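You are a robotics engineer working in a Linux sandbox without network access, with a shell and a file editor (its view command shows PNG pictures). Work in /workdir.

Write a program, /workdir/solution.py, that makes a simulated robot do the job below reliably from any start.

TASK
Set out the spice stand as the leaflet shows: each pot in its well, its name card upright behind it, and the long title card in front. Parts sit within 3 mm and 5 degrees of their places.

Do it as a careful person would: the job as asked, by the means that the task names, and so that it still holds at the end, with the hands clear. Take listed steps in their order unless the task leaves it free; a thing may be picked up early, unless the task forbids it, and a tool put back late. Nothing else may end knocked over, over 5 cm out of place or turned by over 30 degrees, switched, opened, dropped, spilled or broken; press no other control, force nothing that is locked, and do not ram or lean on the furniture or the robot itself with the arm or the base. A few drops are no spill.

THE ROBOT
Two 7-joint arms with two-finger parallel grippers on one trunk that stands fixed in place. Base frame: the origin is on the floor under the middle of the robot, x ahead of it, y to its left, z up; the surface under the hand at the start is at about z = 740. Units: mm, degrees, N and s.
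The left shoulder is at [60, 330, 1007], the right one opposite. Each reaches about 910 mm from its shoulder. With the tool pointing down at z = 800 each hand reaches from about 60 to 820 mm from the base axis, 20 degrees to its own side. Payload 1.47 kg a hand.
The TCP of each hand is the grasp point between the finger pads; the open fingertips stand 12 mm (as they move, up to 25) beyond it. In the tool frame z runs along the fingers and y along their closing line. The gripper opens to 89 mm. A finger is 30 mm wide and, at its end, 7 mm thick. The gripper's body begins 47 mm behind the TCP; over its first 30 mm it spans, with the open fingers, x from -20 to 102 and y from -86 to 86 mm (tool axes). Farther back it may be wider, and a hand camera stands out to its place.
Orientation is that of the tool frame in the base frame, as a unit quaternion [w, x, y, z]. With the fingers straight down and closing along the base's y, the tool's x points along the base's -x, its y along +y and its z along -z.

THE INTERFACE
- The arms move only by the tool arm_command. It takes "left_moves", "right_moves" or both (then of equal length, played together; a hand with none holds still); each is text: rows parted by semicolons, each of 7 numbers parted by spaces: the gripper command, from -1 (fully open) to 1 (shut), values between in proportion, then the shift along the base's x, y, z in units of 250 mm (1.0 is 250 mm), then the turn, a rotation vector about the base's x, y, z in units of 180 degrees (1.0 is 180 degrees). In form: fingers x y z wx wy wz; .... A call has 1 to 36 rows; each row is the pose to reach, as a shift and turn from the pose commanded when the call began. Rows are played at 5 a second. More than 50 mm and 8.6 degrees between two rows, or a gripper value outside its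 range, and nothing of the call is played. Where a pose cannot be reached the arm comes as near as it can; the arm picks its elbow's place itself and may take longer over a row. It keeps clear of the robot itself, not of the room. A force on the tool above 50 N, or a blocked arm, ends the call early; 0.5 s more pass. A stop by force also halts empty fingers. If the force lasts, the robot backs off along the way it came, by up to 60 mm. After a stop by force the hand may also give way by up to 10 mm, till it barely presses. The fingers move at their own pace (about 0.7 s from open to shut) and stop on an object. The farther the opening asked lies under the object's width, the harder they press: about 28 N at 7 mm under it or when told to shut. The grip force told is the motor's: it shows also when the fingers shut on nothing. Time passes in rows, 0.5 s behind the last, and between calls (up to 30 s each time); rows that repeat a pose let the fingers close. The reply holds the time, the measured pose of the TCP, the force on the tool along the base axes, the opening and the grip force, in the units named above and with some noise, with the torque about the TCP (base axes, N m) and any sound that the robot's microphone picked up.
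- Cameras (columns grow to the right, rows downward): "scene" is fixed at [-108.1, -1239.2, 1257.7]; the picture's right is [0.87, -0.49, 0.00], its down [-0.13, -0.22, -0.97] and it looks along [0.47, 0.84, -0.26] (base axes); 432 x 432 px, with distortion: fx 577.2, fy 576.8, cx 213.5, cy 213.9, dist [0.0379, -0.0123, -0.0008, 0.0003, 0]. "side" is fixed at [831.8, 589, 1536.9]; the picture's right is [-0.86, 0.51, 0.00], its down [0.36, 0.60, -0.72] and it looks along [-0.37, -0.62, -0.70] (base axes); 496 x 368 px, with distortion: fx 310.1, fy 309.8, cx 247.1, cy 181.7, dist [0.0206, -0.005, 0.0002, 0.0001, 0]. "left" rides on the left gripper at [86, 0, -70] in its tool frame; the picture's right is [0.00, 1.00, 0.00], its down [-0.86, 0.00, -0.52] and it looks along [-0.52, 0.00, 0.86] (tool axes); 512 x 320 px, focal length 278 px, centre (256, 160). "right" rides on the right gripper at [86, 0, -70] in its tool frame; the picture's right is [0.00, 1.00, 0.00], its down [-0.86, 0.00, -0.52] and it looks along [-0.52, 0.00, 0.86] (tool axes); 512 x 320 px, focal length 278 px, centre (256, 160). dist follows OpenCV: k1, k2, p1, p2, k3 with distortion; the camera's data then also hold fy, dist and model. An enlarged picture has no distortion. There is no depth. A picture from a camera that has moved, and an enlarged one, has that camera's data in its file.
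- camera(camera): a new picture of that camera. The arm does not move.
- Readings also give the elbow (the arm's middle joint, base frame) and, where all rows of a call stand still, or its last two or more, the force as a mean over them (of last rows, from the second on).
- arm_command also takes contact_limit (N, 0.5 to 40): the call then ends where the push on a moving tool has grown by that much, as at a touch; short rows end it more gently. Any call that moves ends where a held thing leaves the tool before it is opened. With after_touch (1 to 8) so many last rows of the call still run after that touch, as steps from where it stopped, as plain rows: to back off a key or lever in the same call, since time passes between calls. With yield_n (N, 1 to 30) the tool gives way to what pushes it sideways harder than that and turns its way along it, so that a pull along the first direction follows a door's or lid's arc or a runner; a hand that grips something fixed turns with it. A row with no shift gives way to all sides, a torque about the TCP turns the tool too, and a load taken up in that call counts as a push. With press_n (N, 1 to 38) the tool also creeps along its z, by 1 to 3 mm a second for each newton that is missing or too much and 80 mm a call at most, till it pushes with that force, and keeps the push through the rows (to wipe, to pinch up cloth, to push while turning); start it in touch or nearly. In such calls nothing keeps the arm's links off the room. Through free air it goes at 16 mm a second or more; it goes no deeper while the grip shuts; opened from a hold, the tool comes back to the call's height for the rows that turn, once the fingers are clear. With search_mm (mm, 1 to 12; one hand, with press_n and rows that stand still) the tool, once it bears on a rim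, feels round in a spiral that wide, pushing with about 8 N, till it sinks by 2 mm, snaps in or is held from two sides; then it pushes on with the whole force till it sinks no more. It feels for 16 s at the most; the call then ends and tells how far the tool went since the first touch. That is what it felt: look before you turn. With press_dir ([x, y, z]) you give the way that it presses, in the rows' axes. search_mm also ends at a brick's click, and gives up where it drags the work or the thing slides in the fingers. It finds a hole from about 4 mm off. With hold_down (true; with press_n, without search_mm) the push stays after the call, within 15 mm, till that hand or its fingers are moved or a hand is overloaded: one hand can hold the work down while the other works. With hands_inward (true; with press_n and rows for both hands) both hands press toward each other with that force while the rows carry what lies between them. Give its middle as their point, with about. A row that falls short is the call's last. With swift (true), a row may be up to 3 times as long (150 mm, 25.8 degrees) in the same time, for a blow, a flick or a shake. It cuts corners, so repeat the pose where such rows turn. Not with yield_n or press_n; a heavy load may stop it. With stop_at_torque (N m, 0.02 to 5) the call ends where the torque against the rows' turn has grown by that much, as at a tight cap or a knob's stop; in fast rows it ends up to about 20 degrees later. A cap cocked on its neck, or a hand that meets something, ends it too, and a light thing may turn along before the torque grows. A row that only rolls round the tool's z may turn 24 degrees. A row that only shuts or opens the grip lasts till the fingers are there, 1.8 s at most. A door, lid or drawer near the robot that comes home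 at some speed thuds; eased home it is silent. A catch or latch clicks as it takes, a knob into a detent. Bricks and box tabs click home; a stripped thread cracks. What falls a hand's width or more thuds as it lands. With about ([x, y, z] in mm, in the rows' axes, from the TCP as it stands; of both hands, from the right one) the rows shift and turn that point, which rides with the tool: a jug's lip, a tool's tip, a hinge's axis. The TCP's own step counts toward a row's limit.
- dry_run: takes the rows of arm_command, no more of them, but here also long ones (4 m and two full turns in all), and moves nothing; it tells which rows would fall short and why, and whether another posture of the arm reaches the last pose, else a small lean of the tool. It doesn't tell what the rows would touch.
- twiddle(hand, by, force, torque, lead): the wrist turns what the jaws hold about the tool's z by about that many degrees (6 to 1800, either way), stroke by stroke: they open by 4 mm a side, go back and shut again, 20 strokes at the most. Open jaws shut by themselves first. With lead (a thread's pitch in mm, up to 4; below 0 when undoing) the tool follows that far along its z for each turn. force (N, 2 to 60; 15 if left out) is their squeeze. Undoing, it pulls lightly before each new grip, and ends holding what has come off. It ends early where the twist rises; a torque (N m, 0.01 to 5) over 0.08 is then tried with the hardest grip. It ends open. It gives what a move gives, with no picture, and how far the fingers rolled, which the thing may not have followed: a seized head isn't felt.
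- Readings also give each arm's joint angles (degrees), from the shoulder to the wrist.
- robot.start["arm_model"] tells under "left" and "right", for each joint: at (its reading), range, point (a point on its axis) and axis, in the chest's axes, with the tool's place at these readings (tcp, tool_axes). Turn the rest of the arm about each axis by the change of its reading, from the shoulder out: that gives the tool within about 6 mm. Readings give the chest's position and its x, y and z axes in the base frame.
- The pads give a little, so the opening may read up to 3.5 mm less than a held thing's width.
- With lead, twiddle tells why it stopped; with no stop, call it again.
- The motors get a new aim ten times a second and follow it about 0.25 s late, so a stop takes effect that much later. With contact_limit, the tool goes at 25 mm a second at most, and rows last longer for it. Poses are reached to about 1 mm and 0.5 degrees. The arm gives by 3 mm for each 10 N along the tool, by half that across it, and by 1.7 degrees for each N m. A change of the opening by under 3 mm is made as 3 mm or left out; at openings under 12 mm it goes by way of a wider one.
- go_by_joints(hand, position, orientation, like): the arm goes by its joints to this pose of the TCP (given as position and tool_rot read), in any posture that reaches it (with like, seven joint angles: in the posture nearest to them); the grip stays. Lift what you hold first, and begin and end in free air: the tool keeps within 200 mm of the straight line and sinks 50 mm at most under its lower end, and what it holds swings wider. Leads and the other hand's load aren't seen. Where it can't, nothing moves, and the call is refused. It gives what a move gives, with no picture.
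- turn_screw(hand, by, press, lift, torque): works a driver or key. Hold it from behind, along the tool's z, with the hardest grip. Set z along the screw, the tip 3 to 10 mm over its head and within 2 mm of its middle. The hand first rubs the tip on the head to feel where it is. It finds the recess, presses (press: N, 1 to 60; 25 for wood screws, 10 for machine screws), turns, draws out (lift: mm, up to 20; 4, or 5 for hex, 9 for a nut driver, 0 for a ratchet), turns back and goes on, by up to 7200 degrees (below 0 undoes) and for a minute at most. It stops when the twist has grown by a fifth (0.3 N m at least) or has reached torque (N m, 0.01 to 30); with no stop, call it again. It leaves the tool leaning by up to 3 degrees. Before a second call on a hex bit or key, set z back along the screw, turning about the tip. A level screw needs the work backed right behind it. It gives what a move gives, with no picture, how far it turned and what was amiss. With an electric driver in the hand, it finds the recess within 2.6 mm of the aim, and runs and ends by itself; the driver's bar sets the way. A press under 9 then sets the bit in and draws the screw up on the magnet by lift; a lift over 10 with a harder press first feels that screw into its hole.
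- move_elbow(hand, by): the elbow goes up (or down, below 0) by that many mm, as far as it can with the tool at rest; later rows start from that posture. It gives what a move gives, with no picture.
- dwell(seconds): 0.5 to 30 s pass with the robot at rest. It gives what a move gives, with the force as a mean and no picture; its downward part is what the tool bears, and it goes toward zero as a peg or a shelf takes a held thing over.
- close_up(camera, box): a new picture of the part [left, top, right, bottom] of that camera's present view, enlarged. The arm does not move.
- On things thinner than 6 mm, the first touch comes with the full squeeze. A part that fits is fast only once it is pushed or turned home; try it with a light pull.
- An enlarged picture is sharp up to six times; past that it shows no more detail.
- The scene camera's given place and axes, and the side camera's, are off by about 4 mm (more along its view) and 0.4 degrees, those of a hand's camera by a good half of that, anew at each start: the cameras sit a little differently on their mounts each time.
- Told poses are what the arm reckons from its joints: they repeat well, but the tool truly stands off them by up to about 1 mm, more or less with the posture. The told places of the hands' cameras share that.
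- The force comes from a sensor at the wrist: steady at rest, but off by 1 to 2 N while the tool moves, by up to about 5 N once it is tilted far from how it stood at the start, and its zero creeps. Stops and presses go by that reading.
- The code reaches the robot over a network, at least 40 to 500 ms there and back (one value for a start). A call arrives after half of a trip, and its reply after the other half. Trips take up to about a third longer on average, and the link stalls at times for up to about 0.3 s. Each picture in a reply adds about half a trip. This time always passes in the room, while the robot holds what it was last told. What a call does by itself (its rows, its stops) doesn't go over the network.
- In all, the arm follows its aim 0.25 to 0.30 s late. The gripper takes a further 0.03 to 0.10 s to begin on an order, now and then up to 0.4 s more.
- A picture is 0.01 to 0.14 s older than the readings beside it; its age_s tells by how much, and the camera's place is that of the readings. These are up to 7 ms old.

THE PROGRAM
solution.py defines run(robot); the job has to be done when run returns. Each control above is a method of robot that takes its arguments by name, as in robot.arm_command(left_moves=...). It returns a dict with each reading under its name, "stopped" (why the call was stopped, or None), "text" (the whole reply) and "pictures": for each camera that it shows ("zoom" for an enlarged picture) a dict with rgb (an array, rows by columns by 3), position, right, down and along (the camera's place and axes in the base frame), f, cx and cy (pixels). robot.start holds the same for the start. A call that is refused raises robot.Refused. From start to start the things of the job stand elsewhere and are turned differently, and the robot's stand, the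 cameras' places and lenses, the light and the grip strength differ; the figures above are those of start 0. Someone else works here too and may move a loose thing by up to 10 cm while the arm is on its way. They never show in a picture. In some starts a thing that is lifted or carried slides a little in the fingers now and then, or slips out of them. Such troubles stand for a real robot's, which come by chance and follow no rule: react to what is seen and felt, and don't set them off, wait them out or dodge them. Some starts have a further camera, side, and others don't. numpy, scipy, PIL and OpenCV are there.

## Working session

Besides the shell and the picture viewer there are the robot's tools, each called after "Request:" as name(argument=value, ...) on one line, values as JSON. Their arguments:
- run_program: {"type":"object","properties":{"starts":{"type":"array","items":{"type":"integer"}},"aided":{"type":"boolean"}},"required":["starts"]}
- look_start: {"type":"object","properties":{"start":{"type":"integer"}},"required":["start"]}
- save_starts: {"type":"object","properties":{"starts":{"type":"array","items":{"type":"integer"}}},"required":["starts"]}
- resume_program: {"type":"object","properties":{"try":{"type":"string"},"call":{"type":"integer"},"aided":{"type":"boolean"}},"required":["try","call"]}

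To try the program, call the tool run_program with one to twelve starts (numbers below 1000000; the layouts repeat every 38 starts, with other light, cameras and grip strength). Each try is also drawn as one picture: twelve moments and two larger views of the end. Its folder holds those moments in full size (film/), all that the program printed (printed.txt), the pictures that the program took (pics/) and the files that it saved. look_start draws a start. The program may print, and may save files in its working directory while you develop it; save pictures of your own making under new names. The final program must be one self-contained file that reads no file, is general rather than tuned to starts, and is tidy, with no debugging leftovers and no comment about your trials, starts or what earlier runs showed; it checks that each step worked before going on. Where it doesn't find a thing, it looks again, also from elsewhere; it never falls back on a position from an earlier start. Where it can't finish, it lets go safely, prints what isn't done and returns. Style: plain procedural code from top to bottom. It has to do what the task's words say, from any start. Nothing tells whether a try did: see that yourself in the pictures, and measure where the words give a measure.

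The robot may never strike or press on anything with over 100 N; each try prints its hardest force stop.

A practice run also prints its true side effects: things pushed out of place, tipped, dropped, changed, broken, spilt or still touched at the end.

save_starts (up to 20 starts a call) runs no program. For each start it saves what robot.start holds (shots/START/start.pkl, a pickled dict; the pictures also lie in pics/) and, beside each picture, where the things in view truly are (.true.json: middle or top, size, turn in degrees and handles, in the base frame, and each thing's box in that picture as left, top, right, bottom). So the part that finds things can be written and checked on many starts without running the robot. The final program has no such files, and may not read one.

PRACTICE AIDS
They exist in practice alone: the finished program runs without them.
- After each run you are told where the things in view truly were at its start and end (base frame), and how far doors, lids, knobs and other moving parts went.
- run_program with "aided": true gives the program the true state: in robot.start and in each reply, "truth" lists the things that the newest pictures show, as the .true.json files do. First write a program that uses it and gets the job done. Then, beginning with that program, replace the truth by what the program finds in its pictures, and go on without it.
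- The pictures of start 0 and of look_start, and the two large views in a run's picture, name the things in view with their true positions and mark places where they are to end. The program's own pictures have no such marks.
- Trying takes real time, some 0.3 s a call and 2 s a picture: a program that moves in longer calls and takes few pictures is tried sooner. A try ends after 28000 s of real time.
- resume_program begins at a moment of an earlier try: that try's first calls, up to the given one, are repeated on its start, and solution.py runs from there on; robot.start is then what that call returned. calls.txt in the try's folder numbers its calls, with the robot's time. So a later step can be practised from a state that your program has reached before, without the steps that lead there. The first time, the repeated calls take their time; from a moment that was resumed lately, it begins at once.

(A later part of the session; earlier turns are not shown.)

```bash
cd /workdir && cat src/a_model.py src/b_vision.py
```

```text
"""Set out the spice stand as its leaflet shows.

The left hand sets the pots. The right hand sets the cards while the left
hand's camera watches them. Poses are 4 x 4 matrices in the base frame, in mm.
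"""
import itertools

import cv2
import numpy as np
from numpy.linalg import inv, norm
from scipy.optimize import least_squares, linear_sum_assignment
from scipy.spatial.transform import Rotation

# ------------------------------------------------------------------ the job

# The leaflet's rows, from left to right as seen from the stand's front.
BACK_ROW = ("salt", "pepper", "sumac")
FRONT_ROW = ("paprika", "turmeric", "oregano")
COLOURS = {"salt": (180, 175, 170), "pepper": (62, 60, 58), "sumac": (105, 65, 115),
           "paprika": (155, 62, 55), "turmeric": (175, 142, 55), "oregano": (78, 118, 68),
           "title": (55, 90, 135), "wood": (170, 125, 80)}
POTS = [spice + " pot" for spice in BACK_ROW + FRONT_ROW]
CARDS = [spice + " card" for spice in BACK_ROW + FRONT_ROW] + ["title card"]
STEPS = POTS[:3] + CARDS[:3] + POTS[3:] + CARDS[3:]

# A thing's frame: origin under its middle, x to the right, y to the back, z up.
TABLE = 740.0
BOARD = 12.0
TIERS = ((-96, -74, 19), (-74, 11, 30), (11, 96, 56))  # front, back, height
WELLS = [(x, y, z) for y, z in ((42, 56), (-43, 30)) for x in (-74, 0, 74)]
SLOTS = [(x, y + 39, z) for x, y, z in WELLS] + [(0, -87, 19)]
RACK_SLOTS = [(x, y, 24) for y in (80, 0) for x in (-72, 0, 72)] + [(0, -80, 24)]
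DEPTH = 13.0  # of wells and slots
POT_RADIUS, POT_HEIGHT = 22.5, 38.0
CARD_SIZE = {name: (150, 38) if name == "title card" else (50, 66) for name in CARDS}
CARD_THICKNESS = 2.3

SHOULDER = {"left": np.array([60.0, 330.0, 1007.0]), "right": np.array([60.0, -330.0, 1007.0])}
FULLY_OPEN = 88.8

ROBOT = {}    # the robot and its last readings
AIM = {}      # the pose that each hand was last sent to
OPENING = {}  # the opening that each hand was last asked for
MOUNT = {}    # how each hand's camera truly sits, from where it is said to
POSE = {}     # where each thing was last seen
CARRIER = {}  # what a thing rides on: the stand, the rack or a hand
LOST = {}     # where each missing part was last


class Trouble(Exception):
    """A step did not go as it should."""


# ----------------------------------------------------------------- geometry

def at(x=0.0, y=0.0, z=0.0, rx=0.0, ry=0.0, rz=0.0):
    """A pose from a shift and a rotation vector in degrees."""
    pose = np.eye(4)
    pose[:3, :3] = cv2.Rodrigues(np.radians([float(rx), ry, rz]))[0]
    pose[:3, 3] = x, y, z
    return pose


def parts(pose):
    """The six numbers from which at() makes this pose."""
    return np.r_[pose[:3, 3], Rotation.from_matrix(pose[:3, :3]).as_rotvec(degrees=True)]


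def heading(vector):
    return np.degrees(np.arctan2(vector[1], vector[0]))


def placed(pose, points):
    return np.asarray(points, float) @ pose[:3, :3].T + pose[:3, 3]


def placed_edges(pose, edges):
    return np.c_[placed(pose, edges[:, :3]), edges[:, 3:] @ pose[:3, :3].T]


def line(a, b, spacing=3.0):
    """Edge samples (point, tangent) between two corners."""
    a, b = np.array(a, float), np.array(b, float)
    length = norm(b - a)
    steps = np.linspace(1.2, length - 1.2, max(3, int(length / spacing)))
    return np.c_[a + np.outer(steps / length, b - a), np.tile((b - a) / length, (len(steps), 1))]


def rectangle(x, y, z, half_x, half_y, spacing=3.0):
    corners = [(x + i * half_x, y + j * half_y, z) for i, j in ((-1, -1), (1, -1), (1, 1), (-1, 1))]
    return np.vstack([line(corners[k - 1], corners[k], spacing) for k in range(4)])


def circle(x, y, z, radius, count=40):
    c, s = np.cos(np.arange(count) * 2 * np.pi / count), np.sin(np.arange(count) * 2 * np.pi / count)
    return np.c_[x + radius * c, y + radius * s, z + 0 * c, -s, c, 0 * c]


def block(xs, ys, zs, turn=0.0):
    """A box, as its pose and half sizes, from its limits."""
    limits = np.array([xs, ys, zs], float)
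    return at(rz=turn) @ at(*limits.mean(1)), np.abs(np.diff(limits)[:, 0]) / 2


def build_shapes():
    """The edges that each thing shows, and the boxes that it fills."""
    edges, boxes = {}, {}
    stand = [line((-111, 96, 56), (111, 96, 56), 4)]
    for front, back, z in TIERS:
        stand += [line((-111, front, z), (111, front, z), 4)]
        stand += [line((x, front, z), (x, back, z)) for x in (-111, 111)]
    for x, y, z in WELLS:
        stand += [circle(x, y, z, 25.5), circle(x, y, z - 2, 23.5)]
    stand += [rectangle(*slot, CARD_SIZE[name][0] / 2 + 1.3, 3.2) for slot, name in zip(SLOTS, CARDS)]
    edges["stand"] = np.vstack(stand)
    boxes["stand"] = [block((-111, 111), (front, back), (0, z)) for front, back, z in TIERS]

    rack = [rectangle(0, y, 24, 108, 9) for y in (-80, 0, 80)] + [rectangle(0, 0, BOARD, 110, 120, 6)]
    rack += [rectangle(*slot, CARD_SIZE[name][0] / 2 + 1.3, 3) for slot, name in zip(RACK_SLOTS, CARDS)]
    edges["rack"] = np.vstack(rack)
    boxes["rack"] = [block((-110, 110), (-120, 120), (0, BOARD))]
    boxes["rack"] += [block((-108, 108), (y - 9, y + 9), (BOARD, 24)) for y in (-80, 0, 80)]

    edges["pot board"] = rectangle(0, 0, BOARD, 85, 120)
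    boxes["pot board"] = [block((-85, 85), (-120, 120), (0, BOARD))]

    for name in POTS:
        edges[name] = np.vstack([circle(0, 0, POT_HEIGHT - 1, POT_RADIUS), circle(0, 0, POT_HEIGHT, 19.5),
                                 circle(0, 0, 1.7, POT_RADIUS)])
        boxes[name] = [block((-21.5, 21.5), (-5.8, 5.8), (0, POT_HEIGHT), turn) for turn in range(0, 180, 30)]
    for name, (length, height) in CARD_SIZE.items():
        faces = [rectangle(0, height / 2, z * CARD_THICKNESS / 2, length / 2, height / 2, 2) for z in (-1, 1)]
        edges[name] = placed_edges(at(rx=90), np.vstack(faces))
        boxes[name] = [block((-length / 2, length / 2), (-CARD_THICKNESS / 2, CARD_THICKNESS / 2), (0, height))]
    return edges, boxes


EDGES, BOXES = build_shapes()
SEAT = {name: at(x, y, z - DEPTH) for name, (x, y, z) in zip(POTS + CARDS, WELLS + SLOTS)}
RACK_SEAT = {name: at(x, y, BOARD) for name, (x, y, _) in zip(CARDS, RACK_SLOTS)}
DOWN = at(ry=180)
MIDDLE = {name: at(z=(POT_HEIGHT if name in POTS else CARD_SIZE[name][1]) / 2) for name in STEPS}
TABLE_TOP = block((0, 1200), (-900, 900), (0, TABLE))


def centre_of(name, pose):
    return (pose @ MIDDLE[name])[:3, 3]


def fingertip(opening):
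    """How far the fingertips stand beyond the TCP at this opening."""
    return np.interp(opening, (30, 45, 62, 75, FULLY_OPEN), (24.4, 23.3, 21, 17.5, 12))


def hand_boxes(opening):
    """The fingers, the gripper's body, the wrist and the camera, in the tool frame."""
    tip, gap = fingertip(opening), opening / 2
    boxes = []
    for side in (-1, 1):
        boxes += [block((-15, 15), (side * gap, side * (gap + 7)), (tip - 42, tip)),
                  block((-15, 15), (side * gap, side * (gap + 13)), (tip - 42, tip - 9)),
                  block((-15, 15), (side * gap, side * (gap + 20)), (-47, tip - 42)),
                  block((-12, 12), (side * gap, side * (55 + 0.7 * gap)), (-77, tip - 58))]
    return boxes + [block((-20, 20), (-55, 55), (-77, -47)), block((-42, 42), (-55, 55), (-290, -77)),
                    block((42, 102), (-24, 24), (-110, -47))]


def things(*leave_out):
    """The boxes of all known things, in the base frame."""
    return [(POSE[name] @ pose, half) for name in BOXES if name in POSE and name not in leave_out
            for pose, half in BOXES[name]]


def in_boxes(points, boxes):
    """The points in each box's own frame, and the boxes' half sizes."""
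    poses, halves = (np.array(column) for column in zip(*boxes))
    return (np.atleast_2d(points) - poses[:, None, :3, 3]) @ poses[:, :3, :3], halves[:, None]


def hidden(points, eye, boxes, margin):
    """Which points have a box between them and the eye."""
    start, half = in_boxes(points, boxes)
    ray = in_boxes(eye, boxes)[0] - start + 1e-9
    a, b = (-half - margin - start) / ray, (half + margin - start) / ray
    enter, leave = np.minimum(a, b).max(2).clip(0), np.maximum(a, b).min(2)
    return ((enter < leave) & (leave < 1)).any(0)


def skin(boxes, spacing=9.0):
    """Points along the edges of the boxes."""
    points = []
    for pose, half in boxes:
        axes = [np.linspace(-h, h, min(12, 2 + int(2 * h / spacing))) for h in half]
        grid = np.array(list(itertools.product(*axes)))
        points.append(placed(pose, grid[(np.abs(grid) > half - 1e-6).sum(1) >= 2]))
    return np.vstack(points)


def gaps(points, boxes):
    """The distance from each point to the nearest box; negative inside one."""
    local, half = in_boxes(points, boxes)
    outside = np.abs(local) - half
    return (norm(outside.clip(0), axis=2) + outside.max(2).clip(None, 0)).min(0)


def clearance(points, boxes):
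    return gaps(points, boxes).min()


# ------------------------------------------------------------------- vision

FLAT = (9, 9, 0, 0, 0, 5)  # spreads for a thing that stands on the table
UPRIGHT = (9, 9, 0, 0, 0, 0)  # the same for a round one
TUMBLED = (12, 12, 12, 15, 15, 0)  # for a round one that may lie in any way
STREWN = (12, 12, 12, 15, 15, 15)  # the same for a card
OVERTURNED = at(z=POT_HEIGHT, rx=180)
SURE = 0.62  # the least agreement at which a thing counts as seen
ALIKE = 0.12  # the most that a colour may be in doubt


def make_view(picture, hand, hands):
    """A picture with its camera's pose; hands are the boxes that may block it."""
    u, _, v = np.linalg.svd(np.array([picture["right"], picture["down"], picture["along"]]).T)
    pose = at(*picture["position"])
    pose[:3, :3] = u @ v
    image = cv2.GaussianBlur(np.log(np.asarray(picture["rgb"], np.float32) + 25), (0, 0), 0.8)
    return {"hand": hand, "pose": pose, "image": image, "hands": hands, "f": picture["f"],
            "centre": np.array([picture["cx"], picture["cy"]]), "size": np.array(image.shape[1::-1])}


def camera_pose(view):
    return view["pose"] @ MOUNT[view["hand"]]


def pixels(view, camera, points):
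    local = (points - camera[:3, 3]) @ camera[:3, :3]
    return local[..., :2] / local[..., 2:].clip(1) * view["f"] + view["centre"]


def sample(view, spots):
    spots = (spots - 0.5).clip(-9, 9999).astype(np.float32)
    return cv2.remap(view["image"], spots[..., 0], spots[..., 1], cv2.INTER_LINEAR,
                     borderMode=cv2.BORDER_REPLICATE)


def in_sight(view, name, pose, points):
    """Which of a thing's points (in its own frame) the view shows."""
    camera = camera_pose(view)
    points, eye = placed(pose, points), camera[:3, 3]
    spots = pixels(view, camera, points)
    seen = (spots > 4).all(1) & (spots < view["size"] - 4).all(1)
    toward = (eye - points) / norm(eye - points, axis=1)[:, None]
    own = [(pose @ box, half) for box, half in BOXES[name]]
    seen &= ~hidden(points + toward * (4.5 if name == "stand" else 0.3), eye, own, -0.05)
    return seen & ~hidden(points + toward * 3, eye, things(name) + view["hands"], 0.8)


def outline(view, name, pose):
    """The thing's edges that the view shows; for a pot, with the two flanks of its wall."""
    edges = EDGES[name]
    if name in POTS:
        eye = placed(inv(pose), camera_pose(view)[:3, 3])
        span = np.degrees(np.arccos(POT_RADIUS / max(POT_RADIUS, norm(eye[:2]))))
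        flank = line((POT_RADIUS, 0, 2), (POT_RADIUS, 0, POT_HEIGHT - 1), 4 / max(0.01, norm(eye[:2]) / norm(eye)))
        edges = np.vstack([edges] + [placed_edges(at(rz=heading(eye) + turn), flank) for turn in (-span, span)])
    return edges[in_sight(view, name, pose, edges[:, :3])]


def projected(view, camera, pose, edges):
    """Where edge samples fall in the picture, and their normals there."""
    edges = placed_edges(pose, edges)
    spots = pixels(view, camera, edges[:, :3])
    along = pixels(view, camera, edges[:, :3] + 0.1 * edges[:, 3:]) - spots
    return spots, along[:, ::-1] * (1, -1) / (norm(along, axis=1)[:, None] + 1e-9)


def nearest_edges(view, spots, normals, radius):
    """The offset along each normal to a near, clear edge, and that edge's strength."""
    steps = np.arange(-radius - 1.5, radius + 1.51, 0.5)
    across = spots[:, None] + steps[:, None] * normals[:, None]
    along = normals[:, None, ::-1] * (1, -1)
    profile = sum(sample(view, across + k * along) for k in (-1.5, 0, 1.5)) / 3
    slope = norm(profile[:, 2:] - profile[:, :-2], axis=2)
    before, here, after, steps = slope[:, :-2], slope[:, 1:-1], slope[:, 2:], steps[2:-2]
    merit = (here >= before) * (here > after) * here.clip(0, 0.15) * np.exp(-(steps / radius) ** 2)
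    best = np.arange(len(spots)), merit.argmax(1)
    curve = np.minimum(before - 2 * here + after, -1e-9)[best]
    offset = steps[best[1]] + (0.25 * (before - after)[best] / curve).clip(-0.5, 0.5)
    return offset, here[best] * (merit[best] > 0)


def agreement(view, camera, pose, edges):
    """How well the picture bears out these edges: near 0 by chance, at most 1."""
    spots, normals = projected(view, camera, pose, edges)
    steps = 0.7 * np.stack([normals, normals[:, ::-1] * (1, -1)], 1)
    change = ((sample(view, spots[:, None] + steps) - sample(view, spots[:, None] - steps)) ** 2).sum(2)
    return float(np.mean((change[:, 0] - change[:, 1]) / (change.sum(1) + 0.04 ** 2)))


def fit(view, name, guess, spreads, play=2.5):
    """The thing's pose fitted to the picture's edges, and its agreement.

    spreads tell how far the guess may be off along and about its own axes.
    """
    camera, free = camera_pose(view), np.flatnonzero(spreads)
    prior, values = np.array(spreads, float)[free] ** -2, np.zeros(6)
    for stage, share in enumerate((1, 0.8, 0.6, 0.4, 0.25, 0, 0)):
        pose = guess @ at(*values)
        if stage in (0, 3):
            edges = outline(view, name, pose)
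        if len(edges) < 20:
            return guess, 0.0
        radius = max(2.0, share * play * view["f"] / norm(pose[:3, 3] - camera[:3, 3]))
        spots, normals = projected(view, camera, pose, edges)
        offsets, strengths = nearest_edges(view, spots, normals, radius)
        weights = (strengths / 0.1).clip(0, 1) * (strengths > 0.015)
        nudged = [pixels(view, camera, placed(guess @ at(*(values + 1e-3 * unit)), edges[:, :3]))
                  for unit in np.eye(6)[free]]
        slopes, step = ((np.array(nudged) - spots) * normals).sum(2) / 1e-3, np.zeros(len(free))
        for _ in range(6):
            weighted = slopes * weights / (1 + ((step @ slopes - offsets) / (radius / 4)) ** 2)
            step = np.linalg.solve(weighted @ slopes.T + np.diag(prior), weighted @ offsets - prior * values[free])
        values[free] += step
    return guess @ at(*values), agreement(view, camera, guess @ at(*values), edges)


def sweep(view, pose, edges, reach, turns, count=1, cell=1.5):
    """The best matches of the edges when slid in the pose's x-y plane and turned about its z."""
    size = cv2.getOptimalDFTSize(int(2 * (reach + norm(edges[:, :2], axis=1).max()) / cell) + 8)
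    x, y = np.meshgrid(*[(np.arange(size) - size // 2) * cell] * 2)
    levels, fields = np.round(edges[:, 2], 1), {}
    for z in np.unique(levels):
        spots = pixels(view, camera_pose(view), placed(pose, np.stack([x, y, z + 0 * x], -1)))
        plan = cv2.GaussianBlur(sample(view, spots), (0, 0), 0.7)
        down, across = np.gradient(plan, axis=(0, 1))
        field = ((across + 1j * down) ** 2).sum(2)
        inside = (spots > 3).all(2) & (spots < view["size"] - 3).all(2)
        fields[z] = np.fft.fft2((inside * field / (np.abs(field) + 0.025 ** 2)).astype(np.complex64))
    best, best_turn = np.full(x.shape, -np.inf), np.zeros(x.shape)
    for turn in turns:
        turned, total = placed_edges(at(rz=turn), edges), 0
        cells = np.round(turned[:, :2] / cell).astype(int)
        for z, field in fields.items():
            stamp, on = np.zeros(x.shape, np.complex64), levels == z
            np.add.at(stamp, (cells[on, 1], cells[on, 0]), -(turned[on, 3] + 1j * turned[on, 4]) ** 2)
            total = total + field * np.fft.fft2(stamp).conj()
        score = np.fft.ifft2(total).real
        best_turn[score > best] = turn
        best = np.maximum(best, score)
    best[np.hypot(x, y) > reach] = -np.inf
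    found = []
    for _ in range(count):
        peak = np.unravel_index(best.argmax(), best.shape)
        found.append(pose @ at(x[peak], y[peak], rz=best_turn[peak]))
        best[np.hypot(x - x[peak], y - y[peak]) < min(12, reach / 4)] = -np.inf
    return found


def best_fit(view, name, guesses, spreads, play=2.5):
    return max((fit(view, name, guess, spreads, play) for guess in guesses), key=lambda result: result[1])


def fit_in_slot(view, name, slot):
    """A card that stands in this slot, upright or leaning, and its agreement."""
    return best_fit(view, name, [slot @ at(rx=lean) for lean in (0, -6, 6)], (1.2, 0.5, 0.7, 1.5, 0.7, 0.2))


def fit_askew(view, name, guess):
    """A card that may have slid and turned in its own plane from this pose, and its agreement."""
    face = MIDDLE[name] @ at(rx=90)
    slid = sweep(view, guess @ face, placed_edges(inv(face), EDGES[name]), 25, np.arange(-30, 31, 1.5), 2, 1)
    fits = [fit(view, name, pose @ inv(face), (5, 0.05, 5, 0.02, 5, 0.02)) for pose in [guess @ face] + slid]
    return max(fits, key=lambda result: result[1] - norm((result[0] - guess)[:3, 3]) / 150)


def fit_in_well(view, name, well):
    """A pot that stands in this well, upright or jammed askew, and its agreement."""
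    askew = [well @ at(z=4, rz=turn) @ MIDDLE[name] @ at(ry=18) @ inv(MIDDLE[name]) for turn in range(0, 360, 45)]
    fits = [fit(view, name, well, (2, 2, 1, 1, 1, 0), 3), best_fit(view, name, askew, (3, 3, 2, 4, 4, 0), 3)]
    return max(fits, key=lambda result: result[1])


def stood_up(pose):
    """The pose that a part has once it leans neither forward nor back."""
    level = np.cross((0, 1, 0), pose[2, :3])
    return pose @ at(0, 0, 0, *-np.degrees(np.arcsin(pose[2, 1])) * level / norm(level))


def leans(pose):
    return abs(pose[2, 1]) > np.sin(np.radians(2.2))


def colour_misfits(seen):
    """How far these shades are from each of the known colours."""
    differences = seen[..., None, :] - np.log(np.add(list(COLOURS.values()), 25))
    return norm(differences - 0.8 * differences.mean(-1, keepdims=True), axis=-1)


def colour_excess(name, seen):
    """How much worse these shades suit a part's colour than the one that suits them best."""
    misfits = colour_misfits(seen)
    return misfits[..., list(COLOURS).index(name.split()[0])] - misfits.min(-1)


def shades(view, pose, points):
    return sample(view, pixels(view, camera_pose(view), placed(pose, points))[None])[0]


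def plain_border(name, margin):
    """Points on a card's faces, this far inside its edges."""
    length, height = CARD_SIZE[name]
    return EDGES[name][:, :3] * (1 - 2 * margin / length, 1, 1 - 2 * margin / height) + (0, 0, margin)


def colour_doubt(view, name, pose):
    """How far the picture's colour at this pose is from the part's; 1 where it is unseen."""
    if name in POTS:
        points = np.vstack([circle(0, 0, POT_HEIGHT, 20.7), circle(0, 0, 28, POT_RADIUS)])[:, :3]
    else:
        points = np.vstack([plain_border(name, margin) for margin in (3.5, 8)])
    points = points[in_sight(view, name, pose, points)]
    return colour_excess(name, np.median(shades(view, pose, points), axis=0)) if len(points) >= 10 else 1


def blobs(view, name, around, reach, count):
    """Points, level with a given one, before what has a pot's size and this one's colour."""
    camera = camera_pose(view)
    x, y = (grid.ravel() for grid in np.meshgrid(*[np.arange(-reach, reach + 1, 4)] * 2))
    centres = around + np.c_[x, y, 0 * x]
    across = np.cross(centres - camera[:3, 3], camera[:3, 0])
    axes = np.stack([across, np.cross(centres - camera[:3, 3], across)], 1)
    spokes = circle(0, 0, 0, 1, 16)[:, :2] @ (axes / norm(axes, axis=2, keepdims=True))
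    spots = [pixels(view, camera, centres[:, None] + radius * spokes) for radius in (7, 13, *range(16, 35, 3))]
    rings = np.array([sample(view, ring) for ring in spots])
    bounded = (norm(np.diff(rings[2:], axis=0), axis=3).max(0) / 0.2).clip(0, 1).mean(1)
    misfit = colour_misfits(rings[:2])[..., list(COLOURS).index(name.split()[0])].clip(0.1, 0.5).mean((0, 2))
    score = np.where(((spots[1] > 0) & (spots[1] < view["size"])).all((1, 2)), bounded - 3 * misfit, -9)
    for _ in range(count):
        best = centres[score.argmax()]
        score[norm(centres - best, axis=1) < 30] = -9
        yield best


def pot_way_up(view, name, pose):
    """A pot's pose with its plain, shut end as the bottom, and its agreement."""
    eye = camera_pose(view)[:3, 3]
    if placed(inv(pose), eye)[2] < POT_HEIGHT / 2:
        pose = pose @ OVERTURNED
    end = np.vstack([circle(0, 0, POT_HEIGHT, radius) for radius in (4, 10, 14, 17)])[:, :3]
    seen, ray = shades(view, pose, end).mean(1), placed(pose, (0, 0, POT_HEIGHT)) - eye
    if np.median(np.abs(seen - end @ np.linalg.lstsq(end, seen, rcond=None)[0])) < 0.03:
        pose = pose @ OVERTURNED
    return best_fit(view, name, [at(*share * ray) @ pose for share in (0, -0.06, -0.12, 0.06, 0.12)], TUMBLED)


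def fit_tumbled(view, name, centre):
    """A pot in any attitude about this point, and its agreement."""
    eye, guesses = camera_pose(view)[:3, 3], []
    x, y, z = eye - centre
    facing = at(*eye, rz=heading((x, y))) @ at(ry=heading((z, np.hypot(x, y))))
    for distance, tilt in itertools.product(norm(eye - centre) + np.arange(-44, 45, 22), range(6, 180, 12)):
        plane, attitude = facing @ at(z=-distance), at(ry=tilt) @ inv(MIDDLE[name])
        edges = placed_edges(attitude, outline(view, name, plane @ attitude))
        edges[:, :2] *= distance / (distance - edges[:, 2:3])
        edges[:, 2::3] = 0
        if len(edges):
            guesses += [pose @ attitude for pose in sweep(view, plane, edges, 26, range(0, 360, 10), 1, 2)]
    return pot_way_up(view, name, best_fit(view, name, guesses or [at(*centre)], TUMBLED)[0])


def patches(view, name):
    """The four corners of each smooth patch of the picture that has this card's colour."""
    found, letters = [], cv2.getStructuringElement(cv2.MORPH_ELLIPSE, (int(view["f"] / 40) * 2 + 1,) * 2)
    for blur, limit in itertools.product((0.01, 1.5), (0.007, 0.012, 0.02, 0.035, 0.06, 0.12, 9)):
        image = cv2.GaussianBlur(view["image"], (0, 0), blur)
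        mask = (colour_excess(name, image) < ALIKE) & (norm(np.gradient(image, axis=(0, 1)), axis=(0, 3)) < limit)
        mask = cv2.morphologyEx(mask.astype(np.uint8), cv2.MORPH_OPEN, np.ones((2, 2)))
        masks = mask, cv2.morphologyEx(mask, cv2.MORPH_CLOSE, letters)
        for contour in sum((cv2.findContours(mask, cv2.RETR_LIST, cv2.CHAIN_APPROX_SIMPLE)[0] for mask in masks), ()):
            hull = cv2.convexHull(contour).astype(np.float32)
            if len(hull) < 4 or cv2.contourArea(hull) < (view["f"] / 20) ** 2:
                continue
            corners = cv2.approxPolyN(hull, 4).reshape(4, 2).astype(float) + 0.5
            outward = (corners - corners.mean(0)) * -np.sign(cv2.contourArea(contour, True))  # holes shrink
            corners += 2.5 * outward / (norm(outward, axis=1)[:, None] + 1e-9)
            if all(norm(corners[:, None] - known, axis=2).min(1).max() > 2.5 for known in found):
                found.append(corners)
    return found


def patch_poses(view, name):
    """The poses above the table in which the card would cover one of these patches."""
    face = np.array([(-0.5, 0), (0.5, 0), (0.5, 1), (-0.5, 1)]) * CARD_SIZE[name] @ np.eye(2, 3)
    for corners, first in itertools.product(patches(view, name), (0, 1)):
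        rays = (np.roll(corners, first, 0) - view["centre"]) / view["f"]
        solutions = cv2.solvePnPGeneric(face, rays, np.eye(3), None, flags=cv2.SOLVEPNP_IPPE)[1:]
        for turn, shift, error in zip(*solutions) if solutions[0] else []:
            if error[0] * norm(shift) < 6 and norm(shift) < 650:
                pose = camera_pose(view) @ at(*shift[:, 0], *np.degrees(turn[:, 0])) @ at(rx=-90)
                if -70 < centre_of(name, pose)[2] - TABLE < 150:
                    yield pose


def lettering(view, name, pose):
    """How much the picture's brightness varies along the lines where a card has its name."""
    length, height = CARD_SIZE[name]
    text = list(itertools.product(np.linspace(-0.3, 0.3, 30) * length, [0], np.linspace(0.62, 0.88, 10) * height))
    return np.median(np.abs(np.diff(shades(view, pose, text).mean(1).reshape(30, 10), axis=0)), axis=0).max()


def credit(view, name, pose, quality):
    """A card's agreement, less where it is hidden, off colour, blank or seen edge on, or rests on nothing."""
    ray = placed(inv(pose @ MIDDLE[name]), camera_pose(view)[:3, 3])
    border, in_slot = plain_border(name, 2), DEPTH if pose[2, 2] > 0.5 else -1
    border = border[(border[:, 1] * np.copysign(1, ray[1]) > 0) & (border[:, 2] > in_slot * (pose[2, 2] > 0.98))]
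    shown = np.mean(in_sight(view, name, pose, border) & (colour_excess(name, shades(view, pose, border)) < ALIKE))
    above_slots = EDGES[name][EDGES[name][:, 2] > in_slot][::5, :3]
    sunk = -clearance(placed(pose, above_slots), things(name) + [TABLE_TOP])
    afloat = clearance(placed(pose, EDGES[name][::5, :3]), things(name) + [TABLE_TOP])
    quality *= (0.6 + 0.4 * shown) * min(1, shown / 0.6) * min(1, abs(ray[1]) / norm(ray) / 0.4)
    quality *= 0.5 + 0.5 * min(1, lettering(view, name, pose) * norm(ray) / view["f"] / 0.03)
    return quality - max(0, max(sunk, afloat) - 1 - 4 * norm(ray) / view["f"]) / 60


def flat_poses(view, name, around, reach):
    """The poses near this point in which the card would lie flat on the table, along edges of the picture."""
    face = MIDDLE[name] @ at(rx=90)
    table = at(around[0], around[1], TABLE + CARD_THICKNESS / 2)
    edges = rectangle(0, 0, 1, *np.divide(CARD_SIZE[name], 2))
    return [pose @ inv(face) for pose in sweep(view, table, edges, reach, range(0, 180, 3), 4, 2)]


def card_way_up(view, name, pose):
    """A card's pose with its printed end as the top."""
    return max(pose, pose @ at(z=CARD_SIZE[name][1], ry=180), key=lambda way: lettering(view, name, way))


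def fit_strewn(view, name, last, reach):
    """A card in any attitude anywhere in the view, above all within reach of its last pose, and its credit."""
    options = []
    for guess in [last, *flat_poses(view, name, last[:3, 3], reach), *patch_poses(view, name)]:
        pose = card_way_up(view, name, fit(view, name, guess, STREWN, 4)[0])
        pose, quality = fit(view, name, pose, STREWN)
        options.append((pose, credit(view, name, pose, quality)))
    return max(options, key=lambda option: option[1])
```

```bash
cd /workdir && cat src/c_motion.py src/d_find.py
```

```text
# ------------------------------------------------------------------- motion

HAND_SKIN = {opening: skin(hand_boxes(opening)) for opening in (14, 60, 70)}
SAG = 20  # room kept under a carried part, which may slide down in the fingers


def other(hand):
    return "left" if hand == "right" else "right"


def hand_for(name):
    return "left" if name in POTS else "right"


def nearer_hand(point):
    return "left" if point[1] > -60 else "right"


def tool(hand):
    """The measured pose of a hand's TCP."""
    w, x, y, z = ROBOT["readings"][hand + "_tool_rot"]
    pose = at(*ROBOT["readings"][hand + "_position"])
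    pose[:3, :3] = Rotation.from_quat([x, y, z, w]).as_matrix()
    return pose


def width(hand):
    return ROBOT["readings"][hand + "_width"]


def solid(hand):
    return [(tool(hand) @ pose, half) for pose, half in hand_boxes(width(hand))]


def load(hand):
    return [name for name, carrier in CARRIER.items() if carrier == hand]


def holds(hand, name):
    """Whether the part keeps the fingers apart."""
    return width(hand) > (35 if name in POTS else CARD_THICKNESS / 2)


def lose(name):
    CARRIER.pop(name, None)
    LOST[name] = POSE.pop(name, LOST.get(name))


def carry_along(carrier, old, new):
    for name in load(carrier):
        POSE[name] = new @ inv(old) @ POSE[name]


def from_shoulder(hand, pose):
    """From the shoulder to the wrist, in the base frame and in the tool's."""
    span = pose[:3, 3] - 247 * pose[:3, 2] - SHOULDER[hand]
    return span, span @ pose[:3, :3]


def slack(hand, pose):
    """How far the arm is from full stretch."""
    x, y, z = from_shoulder(hand, pose)[1]
    return 648.8 - np.hypot(z, np.hypot(x, y) - 76)


def roll(hand, pose):
    """The last joint's angle; it cannot pass 0 = 360, where the camera faces the shoulder."""
    return heading(from_shoulder(hand, pose)[1] * (-1, -1, 1)) % 360


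def bend(hand, pose):
    """About how far the tool is bent off the forearm, with the elbow up."""
    x, y, z = span = from_shoulder(hand, pose)[0]
    droop = np.degrees(np.arccos(np.clip((norm(span) ** 2 + 34400) / (702 * norm(span)), -1, 1)))
    forearm = at(rz=heading((x, y))) @ at(ry=droop - heading((np.hypot(x, y), z)))
    return np.degrees(np.arccos(np.clip(forearm[:3, 0] @ pose[:3, 2], -1, 1)))


def strain(hand, pose):
    """A cost for poses that are hard on the arm, or that bring its camera near what stands behind the work."""
    spare, turn = slack(hand, pose), 180 - abs(roll(hand, pose) - 180)
    cost = max(0, 32 - spare) ** 2 / 12 + 20 * max(0, 4 - spare) + max(0, 35 - turn) ** 2 / 10
    cost += max(0, 50 - bend(hand, pose)) ** 2 / 10
    return cost + 30 * max(0, pose[0, 0] - 0.3) * (pose[0, 3] > 520)


def eased(hand, pose):
    """The pose, leaned outward as far as is needed to reach it with ease."""
    x, y, _ = pose[:3, 3] - SHOULDER[hand]
    for lean in range(30):
        leaned = at(*pose[:3, 3], *np.array([y, -x, 0]) * lean / np.hypot(x, y)) @ at(*-pose[:3, 3]) @ pose
        if slack(hand, leaned) >= 14:
            break
    return leaned


def path(hand, start, goal, step):
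    """Poses along the straight way to the goal, turning the way that the last joint allows."""
    axis = np.cross(start[:3, 2], goal[:3, 2])
    tilt = axis / (norm(axis) + 1e-12) * np.degrees(np.arctan2(norm(axis), start[:3, 2] @ goal[:3, 2]))
    twist = heading((inv(at(0, 0, 0, *tilt) @ start) @ goal)[:, 0])
    first = roll(hand, start)
    measured = 180 + ROBOT["readings"][hand + "_joint angles"][6] * (1 if hand == "left" else -1)
    if abs(measured - first) > 330:
        first += 360 * np.sign(measured - first)
    wanted = first - roll(hand, goal) + heading(from_shoulder(hand, start)[0]) - heading(from_shoulder(hand, goal)[0])
    twist += 360 * round((wanted - twist) / 360)
    shift = goal[:3, 3] - start[:3, 3]
    count = int(np.ceil(max(1, norm(shift) / step, (abs(twist) + norm(tilt)) / min(8, step / 3))))
    return [at(*(start[:3, 3] + k * shift), *k * tilt) @ at(*-start[:3, 3]) @ start @ at(rz=k * twist)
            for k in np.arange(1, count + 1) / count]


def move(hand, *goals, opening=None, step=35, still=1, limit=None, press=None):
    """Go straight from goal to goal. With a force limit, returns whether the hand touched.

    With press, the hand bears on what is under it with that force, and follows its height.
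    """
    OPENING[hand] = OPENING[hand] if opening is None else opening
    poses, fingers = [], np.clip(1 - 2 * OPENING[hand] / FULLY_OPEN, -1, 1)
    for start, goal in zip((AIM[hand],) + goals, goals):
        poses += poses[-1:] + path(hand, start, goal, step)
    poses += (poses[-1:] or [AIM[hand]]) * still
    while poses:
        now, poses, before = poses[:30], poses[30:], tool(hand)
        rows = [np.r_[fingers, (pose - AIM[hand])[:3, 3] / 250, parts(pose @ inv(AIM[hand]))[3:] / 180]
                for pose in now]
        arguments = {hand + "_moves": ";".join(" ".join("%.6f" % value for value in row) for row in rows)}
        if limit:
            arguments["contact_limit"] = limit
        if press:
            arguments["press_n"] = press
        ROBOT["readings"] = ROBOT["robot"].arm_command(**arguments)
        carry_along(hand, before, tool(hand))
        if press:
            now, poses = ([raised(pose, (tool(hand) - now[-1])[2, 3]) for pose in rest] for rest in (now, poses))
        stopped, miss = ROBOT["readings"]["stopped"], parts(inv(now[-1]) @ tool(hand))
        for name in load(hand):
            if not holds(hand, name):
                AIM[hand] = tool(hand)
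                lose(name)
                raise Trouble("the %s slipped out of the fingers" % name)
        AIM[hand] = now[-1]
        if stopped or (not limit and (norm(miss[:3]) > 1.8 or norm(miss[3:]) > 1.2)):
            AIM[hand] = tool(hand)
        elif still > 1 and not poses and not limit:  # keeps the tally of aims from drifting off
            AIM[hand] = now[-1] @ at(*0.2 * miss)
        if stopped and limit:
            return True
        if stopped or norm(miss[:3]) > (18 if limit else 8) or norm(miss[3:]) > 4:
            AIM[hand] = tool(hand)
            raise Trouble("the %s arm was stopped: %s" % (hand, stopped or "it fell short"))
    return False


def set_fingers(hand, opening):
    move(hand, opening=opening, still=3)


def raised(pose, by):
    return at(z=by) @ pose


def backed(pose, by):
    """A hand's pose drawn back as steeply upward as it can be with each finger kept in its own plane."""
    way = np.array([0, 0, 1]) - pose[2, 1] * pose[:3, 1] if abs(pose[2, 1]) < 0.9 else -pose[:3, 2]
    return at(*by * way / norm(way)) @ pose


def travel(hand, goal, opening=None):
    """Go to the goal, over everything that stands between, and no higher than that."""
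    if abs(ROBOT["readings"][hand + "_joint angles"][0]) > 100:
        park(hand)
    start, widest = AIM[hand], max(width(hand), opening or 0)
    carried = [(inv(tool(hand)) @ raised(POSE[name], -sag) @ pose, half)
               for name in load(hand) for pose, half in BOXES[name] for sag in (0, SAG)]
    points = skin(hand_boxes(widest) + carried)
    obstacles = things(*load(hand)) + [TABLE_TOP]
    if norm(parts(inv(start) @ goal)) < 1.5 and opening in (None, OPENING[hand]):
        return
    for height in np.arange(min(start[2, 3], goal[2, 3]), 1200, 4):
        first, last = (eased(hand, raised(pose, max(0, height - pose[2, 3]))) for pose in (start, goal))
        if all(clearance(placed(pose, points), obstacles) > 9 for pose in [first] + path(hand, first, last, 15)):
            break
    if first[2, 3] > start[2, 3] + 1:
        move(hand, first, step=20, still=0)
    arrives = last[2, 3] < goal[2, 3] + 1
    move(hand, last, opening=opening, step=25 if load(hand) else 40, still=3 if arrives else 0)
    if not np.allclose(last, goal, atol=0.01):
        move(hand, goal, step=15, still=3)


def swing(hand, goal, joints):
    """Go to the goal by the joints, into the posture nearest to these angles; returns whether the arm could."""
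    x, y, z, w = Rotation.from_matrix(goal[:3, :3]).as_quat().tolist()
    before = tool(hand)
    try:
        ROBOT["readings"] = ROBOT["robot"].go_by_joints(hand=hand, position=goal[:3, 3].tolist(),
                                                        orientation=[w, x, y, z], like=joints)
    except ROBOT["robot"].Refused:
        return False
    carry_along(hand, before, tool(hand))
    AIM[hand] = goal if norm((tool(hand) - goal)[:3, 3]) < 5 else tool(hand)
    return True


def park(hand):
    """Put a hand out of the way, with its arm's joints unwound."""
    side = 1 if hand == "left" else -1
    goal = at(560, 480 * side, 1020, rz=75 * side) @ DOWN
    natural = [-17, 12, 0, 88, 0, 80, float(roll(hand, goal) - 180) * side]
    if norm((AIM[hand] - goal)[:3, 3]) < 5:
        return
    if AIM[hand][2, 3] < 950:
        move(hand, eased(hand, raised(AIM[hand], 955 - AIM[hand][2, 3])), step=20, still=0)
    if not swing(hand, goal, natural):
        move(hand, goal)
        swing(hand, goal, natural)


def viewpoint(hand, target, bearing, slant, distance):
    """A hand's pose, in easy reach, whose camera has the target in view above the fingertips."""
    pose = at(*target, rz=bearing) @ at(ry=-slant) @ at(z=distance, ry=21) @ DOWN @ at(-86, 0, 70)
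    x, y, _ = target - SHOULDER[hand]
    for lean in range(0, 50, 2):
        leaned = at(*target, *np.array([y, -x, 0]) * lean / np.hypot(x, y)) @ at(*-target) @ pose
        if slack(hand, leaned) > 30:
            break
    return leaned


def take_view(hand, point=None, span=None):
    """A new picture of a hand's camera; with a point, enlarged to span mm around it."""
    blockers = solid("left") + solid("right")
    if point is None:
        return make_view(ROBOT["robot"].camera(camera=hand)["pictures"][hand], hand, blockers)
    local = placed(inv(tool(hand) @ at(86, 0, -70) @ at(ry=-31.2) @ at(rz=90)), point)
    size = np.array([8, 5]) * int(np.clip(span * 278 / local[2] / 8, 12, 64))
    corner = (local[:2] / local[2] * 278 + (256, 160) - size / 2).clip(0, (512, 320) - size).astype(int)
    reply = ROBOT["robot"].close_up(camera=hand, box=[*corner.tolist(), *(corner + size).tolist()])
    return make_view(reply["pictures"]["zoom"], hand, blockers)


# ----------------------------------------------------------- finding things

def note(name, pose):
    """Record where a thing is, with all that rides on it."""
    carry_along(name, POSE.get(name, pose), pose)
    POSE[name] = pose


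def overviews(hand, around, shifts=((0, 0), (0, 130), (0, -130), (-130, 0), (60, 0))):
    """Views of the table, first at a spot and then about it, each with the place that it shows."""
    for dx, dy in shifts:
        park(other(hand))
        spot = at(around[0] + dx, around[1] + dy, TABLE)
        bearings = np.arange(0, 70, 5) * (1 if hand == "left" else -1)
        poses = [viewpoint(hand, spot[:3, 3], bearing, 33, 400) for bearing in bearings]
        travel(hand, next((pose for pose in poses if strain(hand, pose) < 3), poses[-1]),
               None if load(hand) else FULLY_OPEN)
        yield take_view(hand), spot


def follow(view, name, reach=10, least=SURE):
    """Find the stand or a board again near where it was; returns whether it is there."""
    guesses = [POSE[name]] + sweep(view, POSE[name], EDGES[name], reach, (-2, 0, 2))
    pose, quality = best_fit(view, name, guesses, FLAT)
    if quality > least:
        note(name, pose)
    return quality > least


def find_stand(hand, around):
    for view, spot in overviews(hand, around):
        pose, quality = best_fit(view, "stand", sweep(view, spot, EDGES["stand"], 220, range(0, 360, 2), 3, 2), FLAT)
        if quality > 0.75 or (quality > SURE and load("stand")):
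            if "stand" not in POSE or norm((pose - POSE["stand"])[:2, 3]) > 15:
                ROBOT["home"] = pose
            note("stand", pose)
            return view
    raise Trouble("the stand was not found")


def calibrate(hand, around):
    """Find the stand, and from three sides of it how the hand's camera sits on its mount."""
    side = 1 if hand == "left" else -1
    for _ in range(3):
        views = [find_stand(hand, around)]
        stand = POSE["stand"]
        for bearing in (80 * side, -95 * side):
            travel(hand, viewpoint(hand, placed(stand, (0, 0, 35)), bearing, 21, 240))
            views.append(take_view(hand))
        seen = [best_fit(view, "stand", sweep(view, stand, EDGES["stand"], 16, (-1, 0, 1), 2), (9, 9, 5, 1, 1, 3))
                for view in views]

        def misfit(values):
            truly = inv(stand @ at(values[6], values[7], rz=values[8]))
            each = [parts(truly @ view["pose"] @ at(*values[:6]) @ inv(camera_pose(view)) @ pose)
                    for view, (pose, _) in zip(views, seen)]
            return np.r_[(each / np.repeat((0.4, 0.1), 3)).ravel(), values[:6] / np.repeat((2.5, 0.22), 3)]

        result = least_squares(misfit, np.zeros(9))
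        if min(quality for _, quality in seen) > SURE and np.abs(result.fun).max() < 6:
            MOUNT[hand] = at(*result.x[:6])
            note("stand", stand @ at(result.x[6], result.x[7], rz=result.x[8]))
            return
    raise Trouble("the views of the stand do not agree")


def floor_under(pose):
    """The height at which a pot would stand at this place."""
    if "pot board" not in POSE:
        return TABLE + BOARD
    boards = [(POSE[name] @ BOXES[name][0][0], BOXES[name][0][1]) for name in ("pot board", "rack") if name in POSE]
    return TABLE + BOARD * (clearance(np.r_[pose[:2, 3], TABLE + 1], boards) < 8)


def spot_pots(view, spot, names, reach):
    """Look for these pots standing on a board or on the table; returns the poses found."""
    rim, found, poses = EDGES[POTS[0]][EDGES[POTS[0]][:, 2] > 30], [], []
    known = {name: POSE.pop(name) for name in names if name in POSE}
    for height in (TABLE + BOARD, TABLE):
        for guess in sweep(view, at(spot[0, 3], spot[1, 3], height), rim, reach, [0], 14):
            if floor_under(guess) == height and clearance(placed(guess, (0, 0, 16)), things()) > 15:
                found.append(fit(view, names[0], guess, UPRIGHT))
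    for pose, quality in sorted(found, key=lambda result: -result[1]):
        if quality > SURE and all(norm(pose[:2, 3] - kept[:2, 3]) > 40 for kept in poses):
            poses.append(pose)
    costs = np.array([[colour_doubt(view, name, pose) for pose in poses] for name in names])
    POSE.update(known)
    return {names[i]: poses[j] for i, j in zip(*linear_sum_assignment(costs)) if costs[i, j] < ALIKE}


def find_pots(around):
    """Find the pots' board and all pots that are not yet in the stand; returns those not found."""
    missing = [name for name in POTS if name not in CARRIER]
    for view, spot in overviews("left", around):
        if "pot board" not in POSE or not follow(view, "pot board", least=0.4):
            last = POSE.pop("pot board", None)
            found = spot_pots(view, spot, missing, 260)
            POSE.update(found)
            middle = at(*np.mean([pose[:2, 3] for pose in found.values()], axis=0), TABLE) if found else spot
            guesses = sweep(view, middle, EDGES["pot board"], 110, np.arange(0, 180, 1.5), 3, 2)
            pose, quality = best_fit(view, "pot board", guesses, FLAT)
            if quality > 0.4 or last is not None:
                POSE["pot board"] = pose if quality > 0.4 else last
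        found = spot_pots(view, spot, missing, 260)
        POSE.update(found)
        missing = [name for name in missing if name not in found]
        if not missing:
            break
    return missing


def rack_views(around, turns=range(-90, 90, 2)):
    """Overviews in which the rack has been found, by its rails and the top edges of the cards in it."""
    tops = [placed_edges(inv(POSE["rack"]) @ POSE[name], EDGES[name][EDGES[name][:, 2] > CARD_SIZE[name][1] - 0.1])
            for name in load("rack")]
    for view, spot in overviews("right", around):
        spot = spot @ at(rz=heading(POSE["rack"][:, 0]))
        note("rack", sweep(view, spot, np.vstack([EDGES["rack"]] + tops), 220, turns, 1, 2)[0])
        if follow(view, "rack"):
            yield view
    raise Trouble("the rack and its cards were not made out")


def find_cards(around):
    """Find the rack, and which card stands in which of its slots."""
    POSE.update(RACK_SEAT, rack=at())
    CARRIER.update(dict.fromkeys(CARDS, "rack"))
    for view in rack_views(around, range(0, 360, 2)):
        slots = [POSE.pop(name) for name in CARDS[:6]]
        costs = np.array([[colour_doubt(view, name, slot) for slot in slots] for name in CARDS[:6]])
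        pairs = list(zip(*linear_sum_assignment(costs)))
        POSE.update({CARDS[i]: slots[j] for i, j in pairs})
        if all(costs[pair] < ALIKE for pair in pairs):
            return


def free_slots(name):
    """Where a fallen card may have come to stand: its own slot, and the empty ones of the rack."""
    slots = [POSE["rack"] @ slot for card, slot in RACK_SEAT.items() if CARD_SIZE[card] == CARD_SIZE[name]]
    slots = [slot for slot in slots if all(norm((slot - POSE[card])[:3, 3]) > 20 for card in load("rack"))]
    return [("stand", POSE["stand"] @ SEAT[name])] + [("rack", slot) for slot in slots]


def fit_fallen(view, name, last):
    """A fallen part near its last pose, and how far that can be trusted."""
    if name in CARDS:
        standing = [fit_in_slot(view, name, slot) for _, slot in free_slots(name)]
        options = [(pose, 1.1 * credit(view, name, pose, quality)) for pose, quality in standing]
        return max(options + [fit_strewn(view, name, last, 100)], key=lambda option: option[1])
    pose, quality = fit_tumbled(view, name, next(blobs(view, name, centre_of(name, last), 36, 1)))
    has_room = centre_of(name, pose)[2] > TABLE + 14 and clearance(centre_of(name, pose), things()) > 0
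    return pose, quality * (has_room and colour_doubt(view, name, pose) < ALIKE)


def within_reach(name, pose):
    x, _, z = centre_of(name, pose)
    return x < 900 and -20 < z - TABLE < 130


def bears_out(view, name, pose):
    """Whether a view shows a fallen part at this very pose."""
    if name in POTS:
        fitted, quality = pot_way_up(view, name, pose)
    else:
        fitted, quality = fit(view, name, pose, (0.3,) * 6, 4)
        quality = credit(view, name, fitted, quality)
    return quality > 0.55 and norm((fitted - pose)[:3, 3]) < 5 and fitted[:3, 2] @ pose[:3, 2] > 0.98


def close_look(hand, name, pose, views):
    """A hand's pose that sees a fallen part aslant and unhidden, and from elsewhere than these views."""
    centre, options = centre_of(name, pose), []
    used = [view["pose"][:3, 3] - centre for view in views]
    for bearing, slant in itertools.product(range(-150, 151, 15), (20, 36, 50)):
        goal = viewpoint(hand, centre, bearing, slant, 240)
        eye = placed(goal, (86, 0, -70))
        ray = (eye - centre) / norm(eye - centre)
        cost = strain(hand, goal) + norm((goal - AIM[hand])[:3, 3]) / 40 + slant / 6
        cost += 50 * abs(abs(ray @ pose[:3, 2 if name in POTS else 1]) - 0.7)
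        cost += 20 * sum(ray @ way > 0.93 * norm(way) for way in used)
        cost += 40 * hidden(centre + 25 * ray, eye, things(), 12)[0]
        cost += 10 * max(0, TABLE + 125 - placed(goal, HAND_SKIN[70])[:, 2].min())
        options.append((cost, goal))
    return min(options, key=lambda option: option[0])[1]


def examine(name, pose):
    """Look closely at what may be a fallen part, till two views agree; returns its pose, or None."""
    hand, views, seen = nearer_hand(pose[:3, 3]), [], []
    span = 190 if name in POTS else 130 + 2 * max(CARD_SIZE[name])
    park(other(hand))
    while len(views) < (6 if seen else 3):
        travel(hand, close_look(hand, name, pose, views), FULLY_OPEN)
        views.append(take_view(hand, centre_of(name, pose), span))
        fitted, quality = fit_fallen(views[-1], name, pose)
        if quality > 0.5 and within_reach(name, fitted):
            seen = sorted(seen + [(quality, fitted, views[-1])], key=lambda result: -result[0])
            pose = seen[0][1]
        for quality, fitted, own in seen:
            if quality > SURE and any(bears_out(view, name, fitted) for view in views if view is not own):
                return fitted
    return None


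def glimpses(name, around, shifts):
    """Poses at which the overviews show something like this part."""
    for view, spot in overviews(hand_for(name), around, shifts):
        if name in POTS:
            found = [fit_tumbled(view, name, centre) for centre in blobs(view, name, placed(spot, (0, 0, 48)), 300, 3)]
        else:
            found = [fit_strewn(view, name, spot, 250)]
        for pose, quality in sorted(found, key=lambda result: -result[1]):
            if within_reach(name, pose) and quality > (0.5 if colour_doubt(view, name, pose) < ALIKE else 0.7):
                yield pose


def find_fallen(name):
    """Find a part wherever it has come to rest, and in whatever attitude."""
    x, y, z = LOST[name][:3, 3]
    below = [LOST[name]] if z < TABLE + 50 else [raised(LOST[name], TABLE + BOARD - z)] * (name in CARDS)
    for suspect in itertools.chain(below, glimpses(name, (x, y), [(0, 0), (0, 120), (0, -120)]),
                                   [POSE["stand"] @ at(side, 130) for side in (-74, 0, 74)],
                                   glimpses(name, (0, y), itertools.product((420, 700), (0, 260, -260)))):
        pose = examine(name, suspect)
        if pose is not None:
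            return pose
    raise Trouble("the %s was not found" % name)
```

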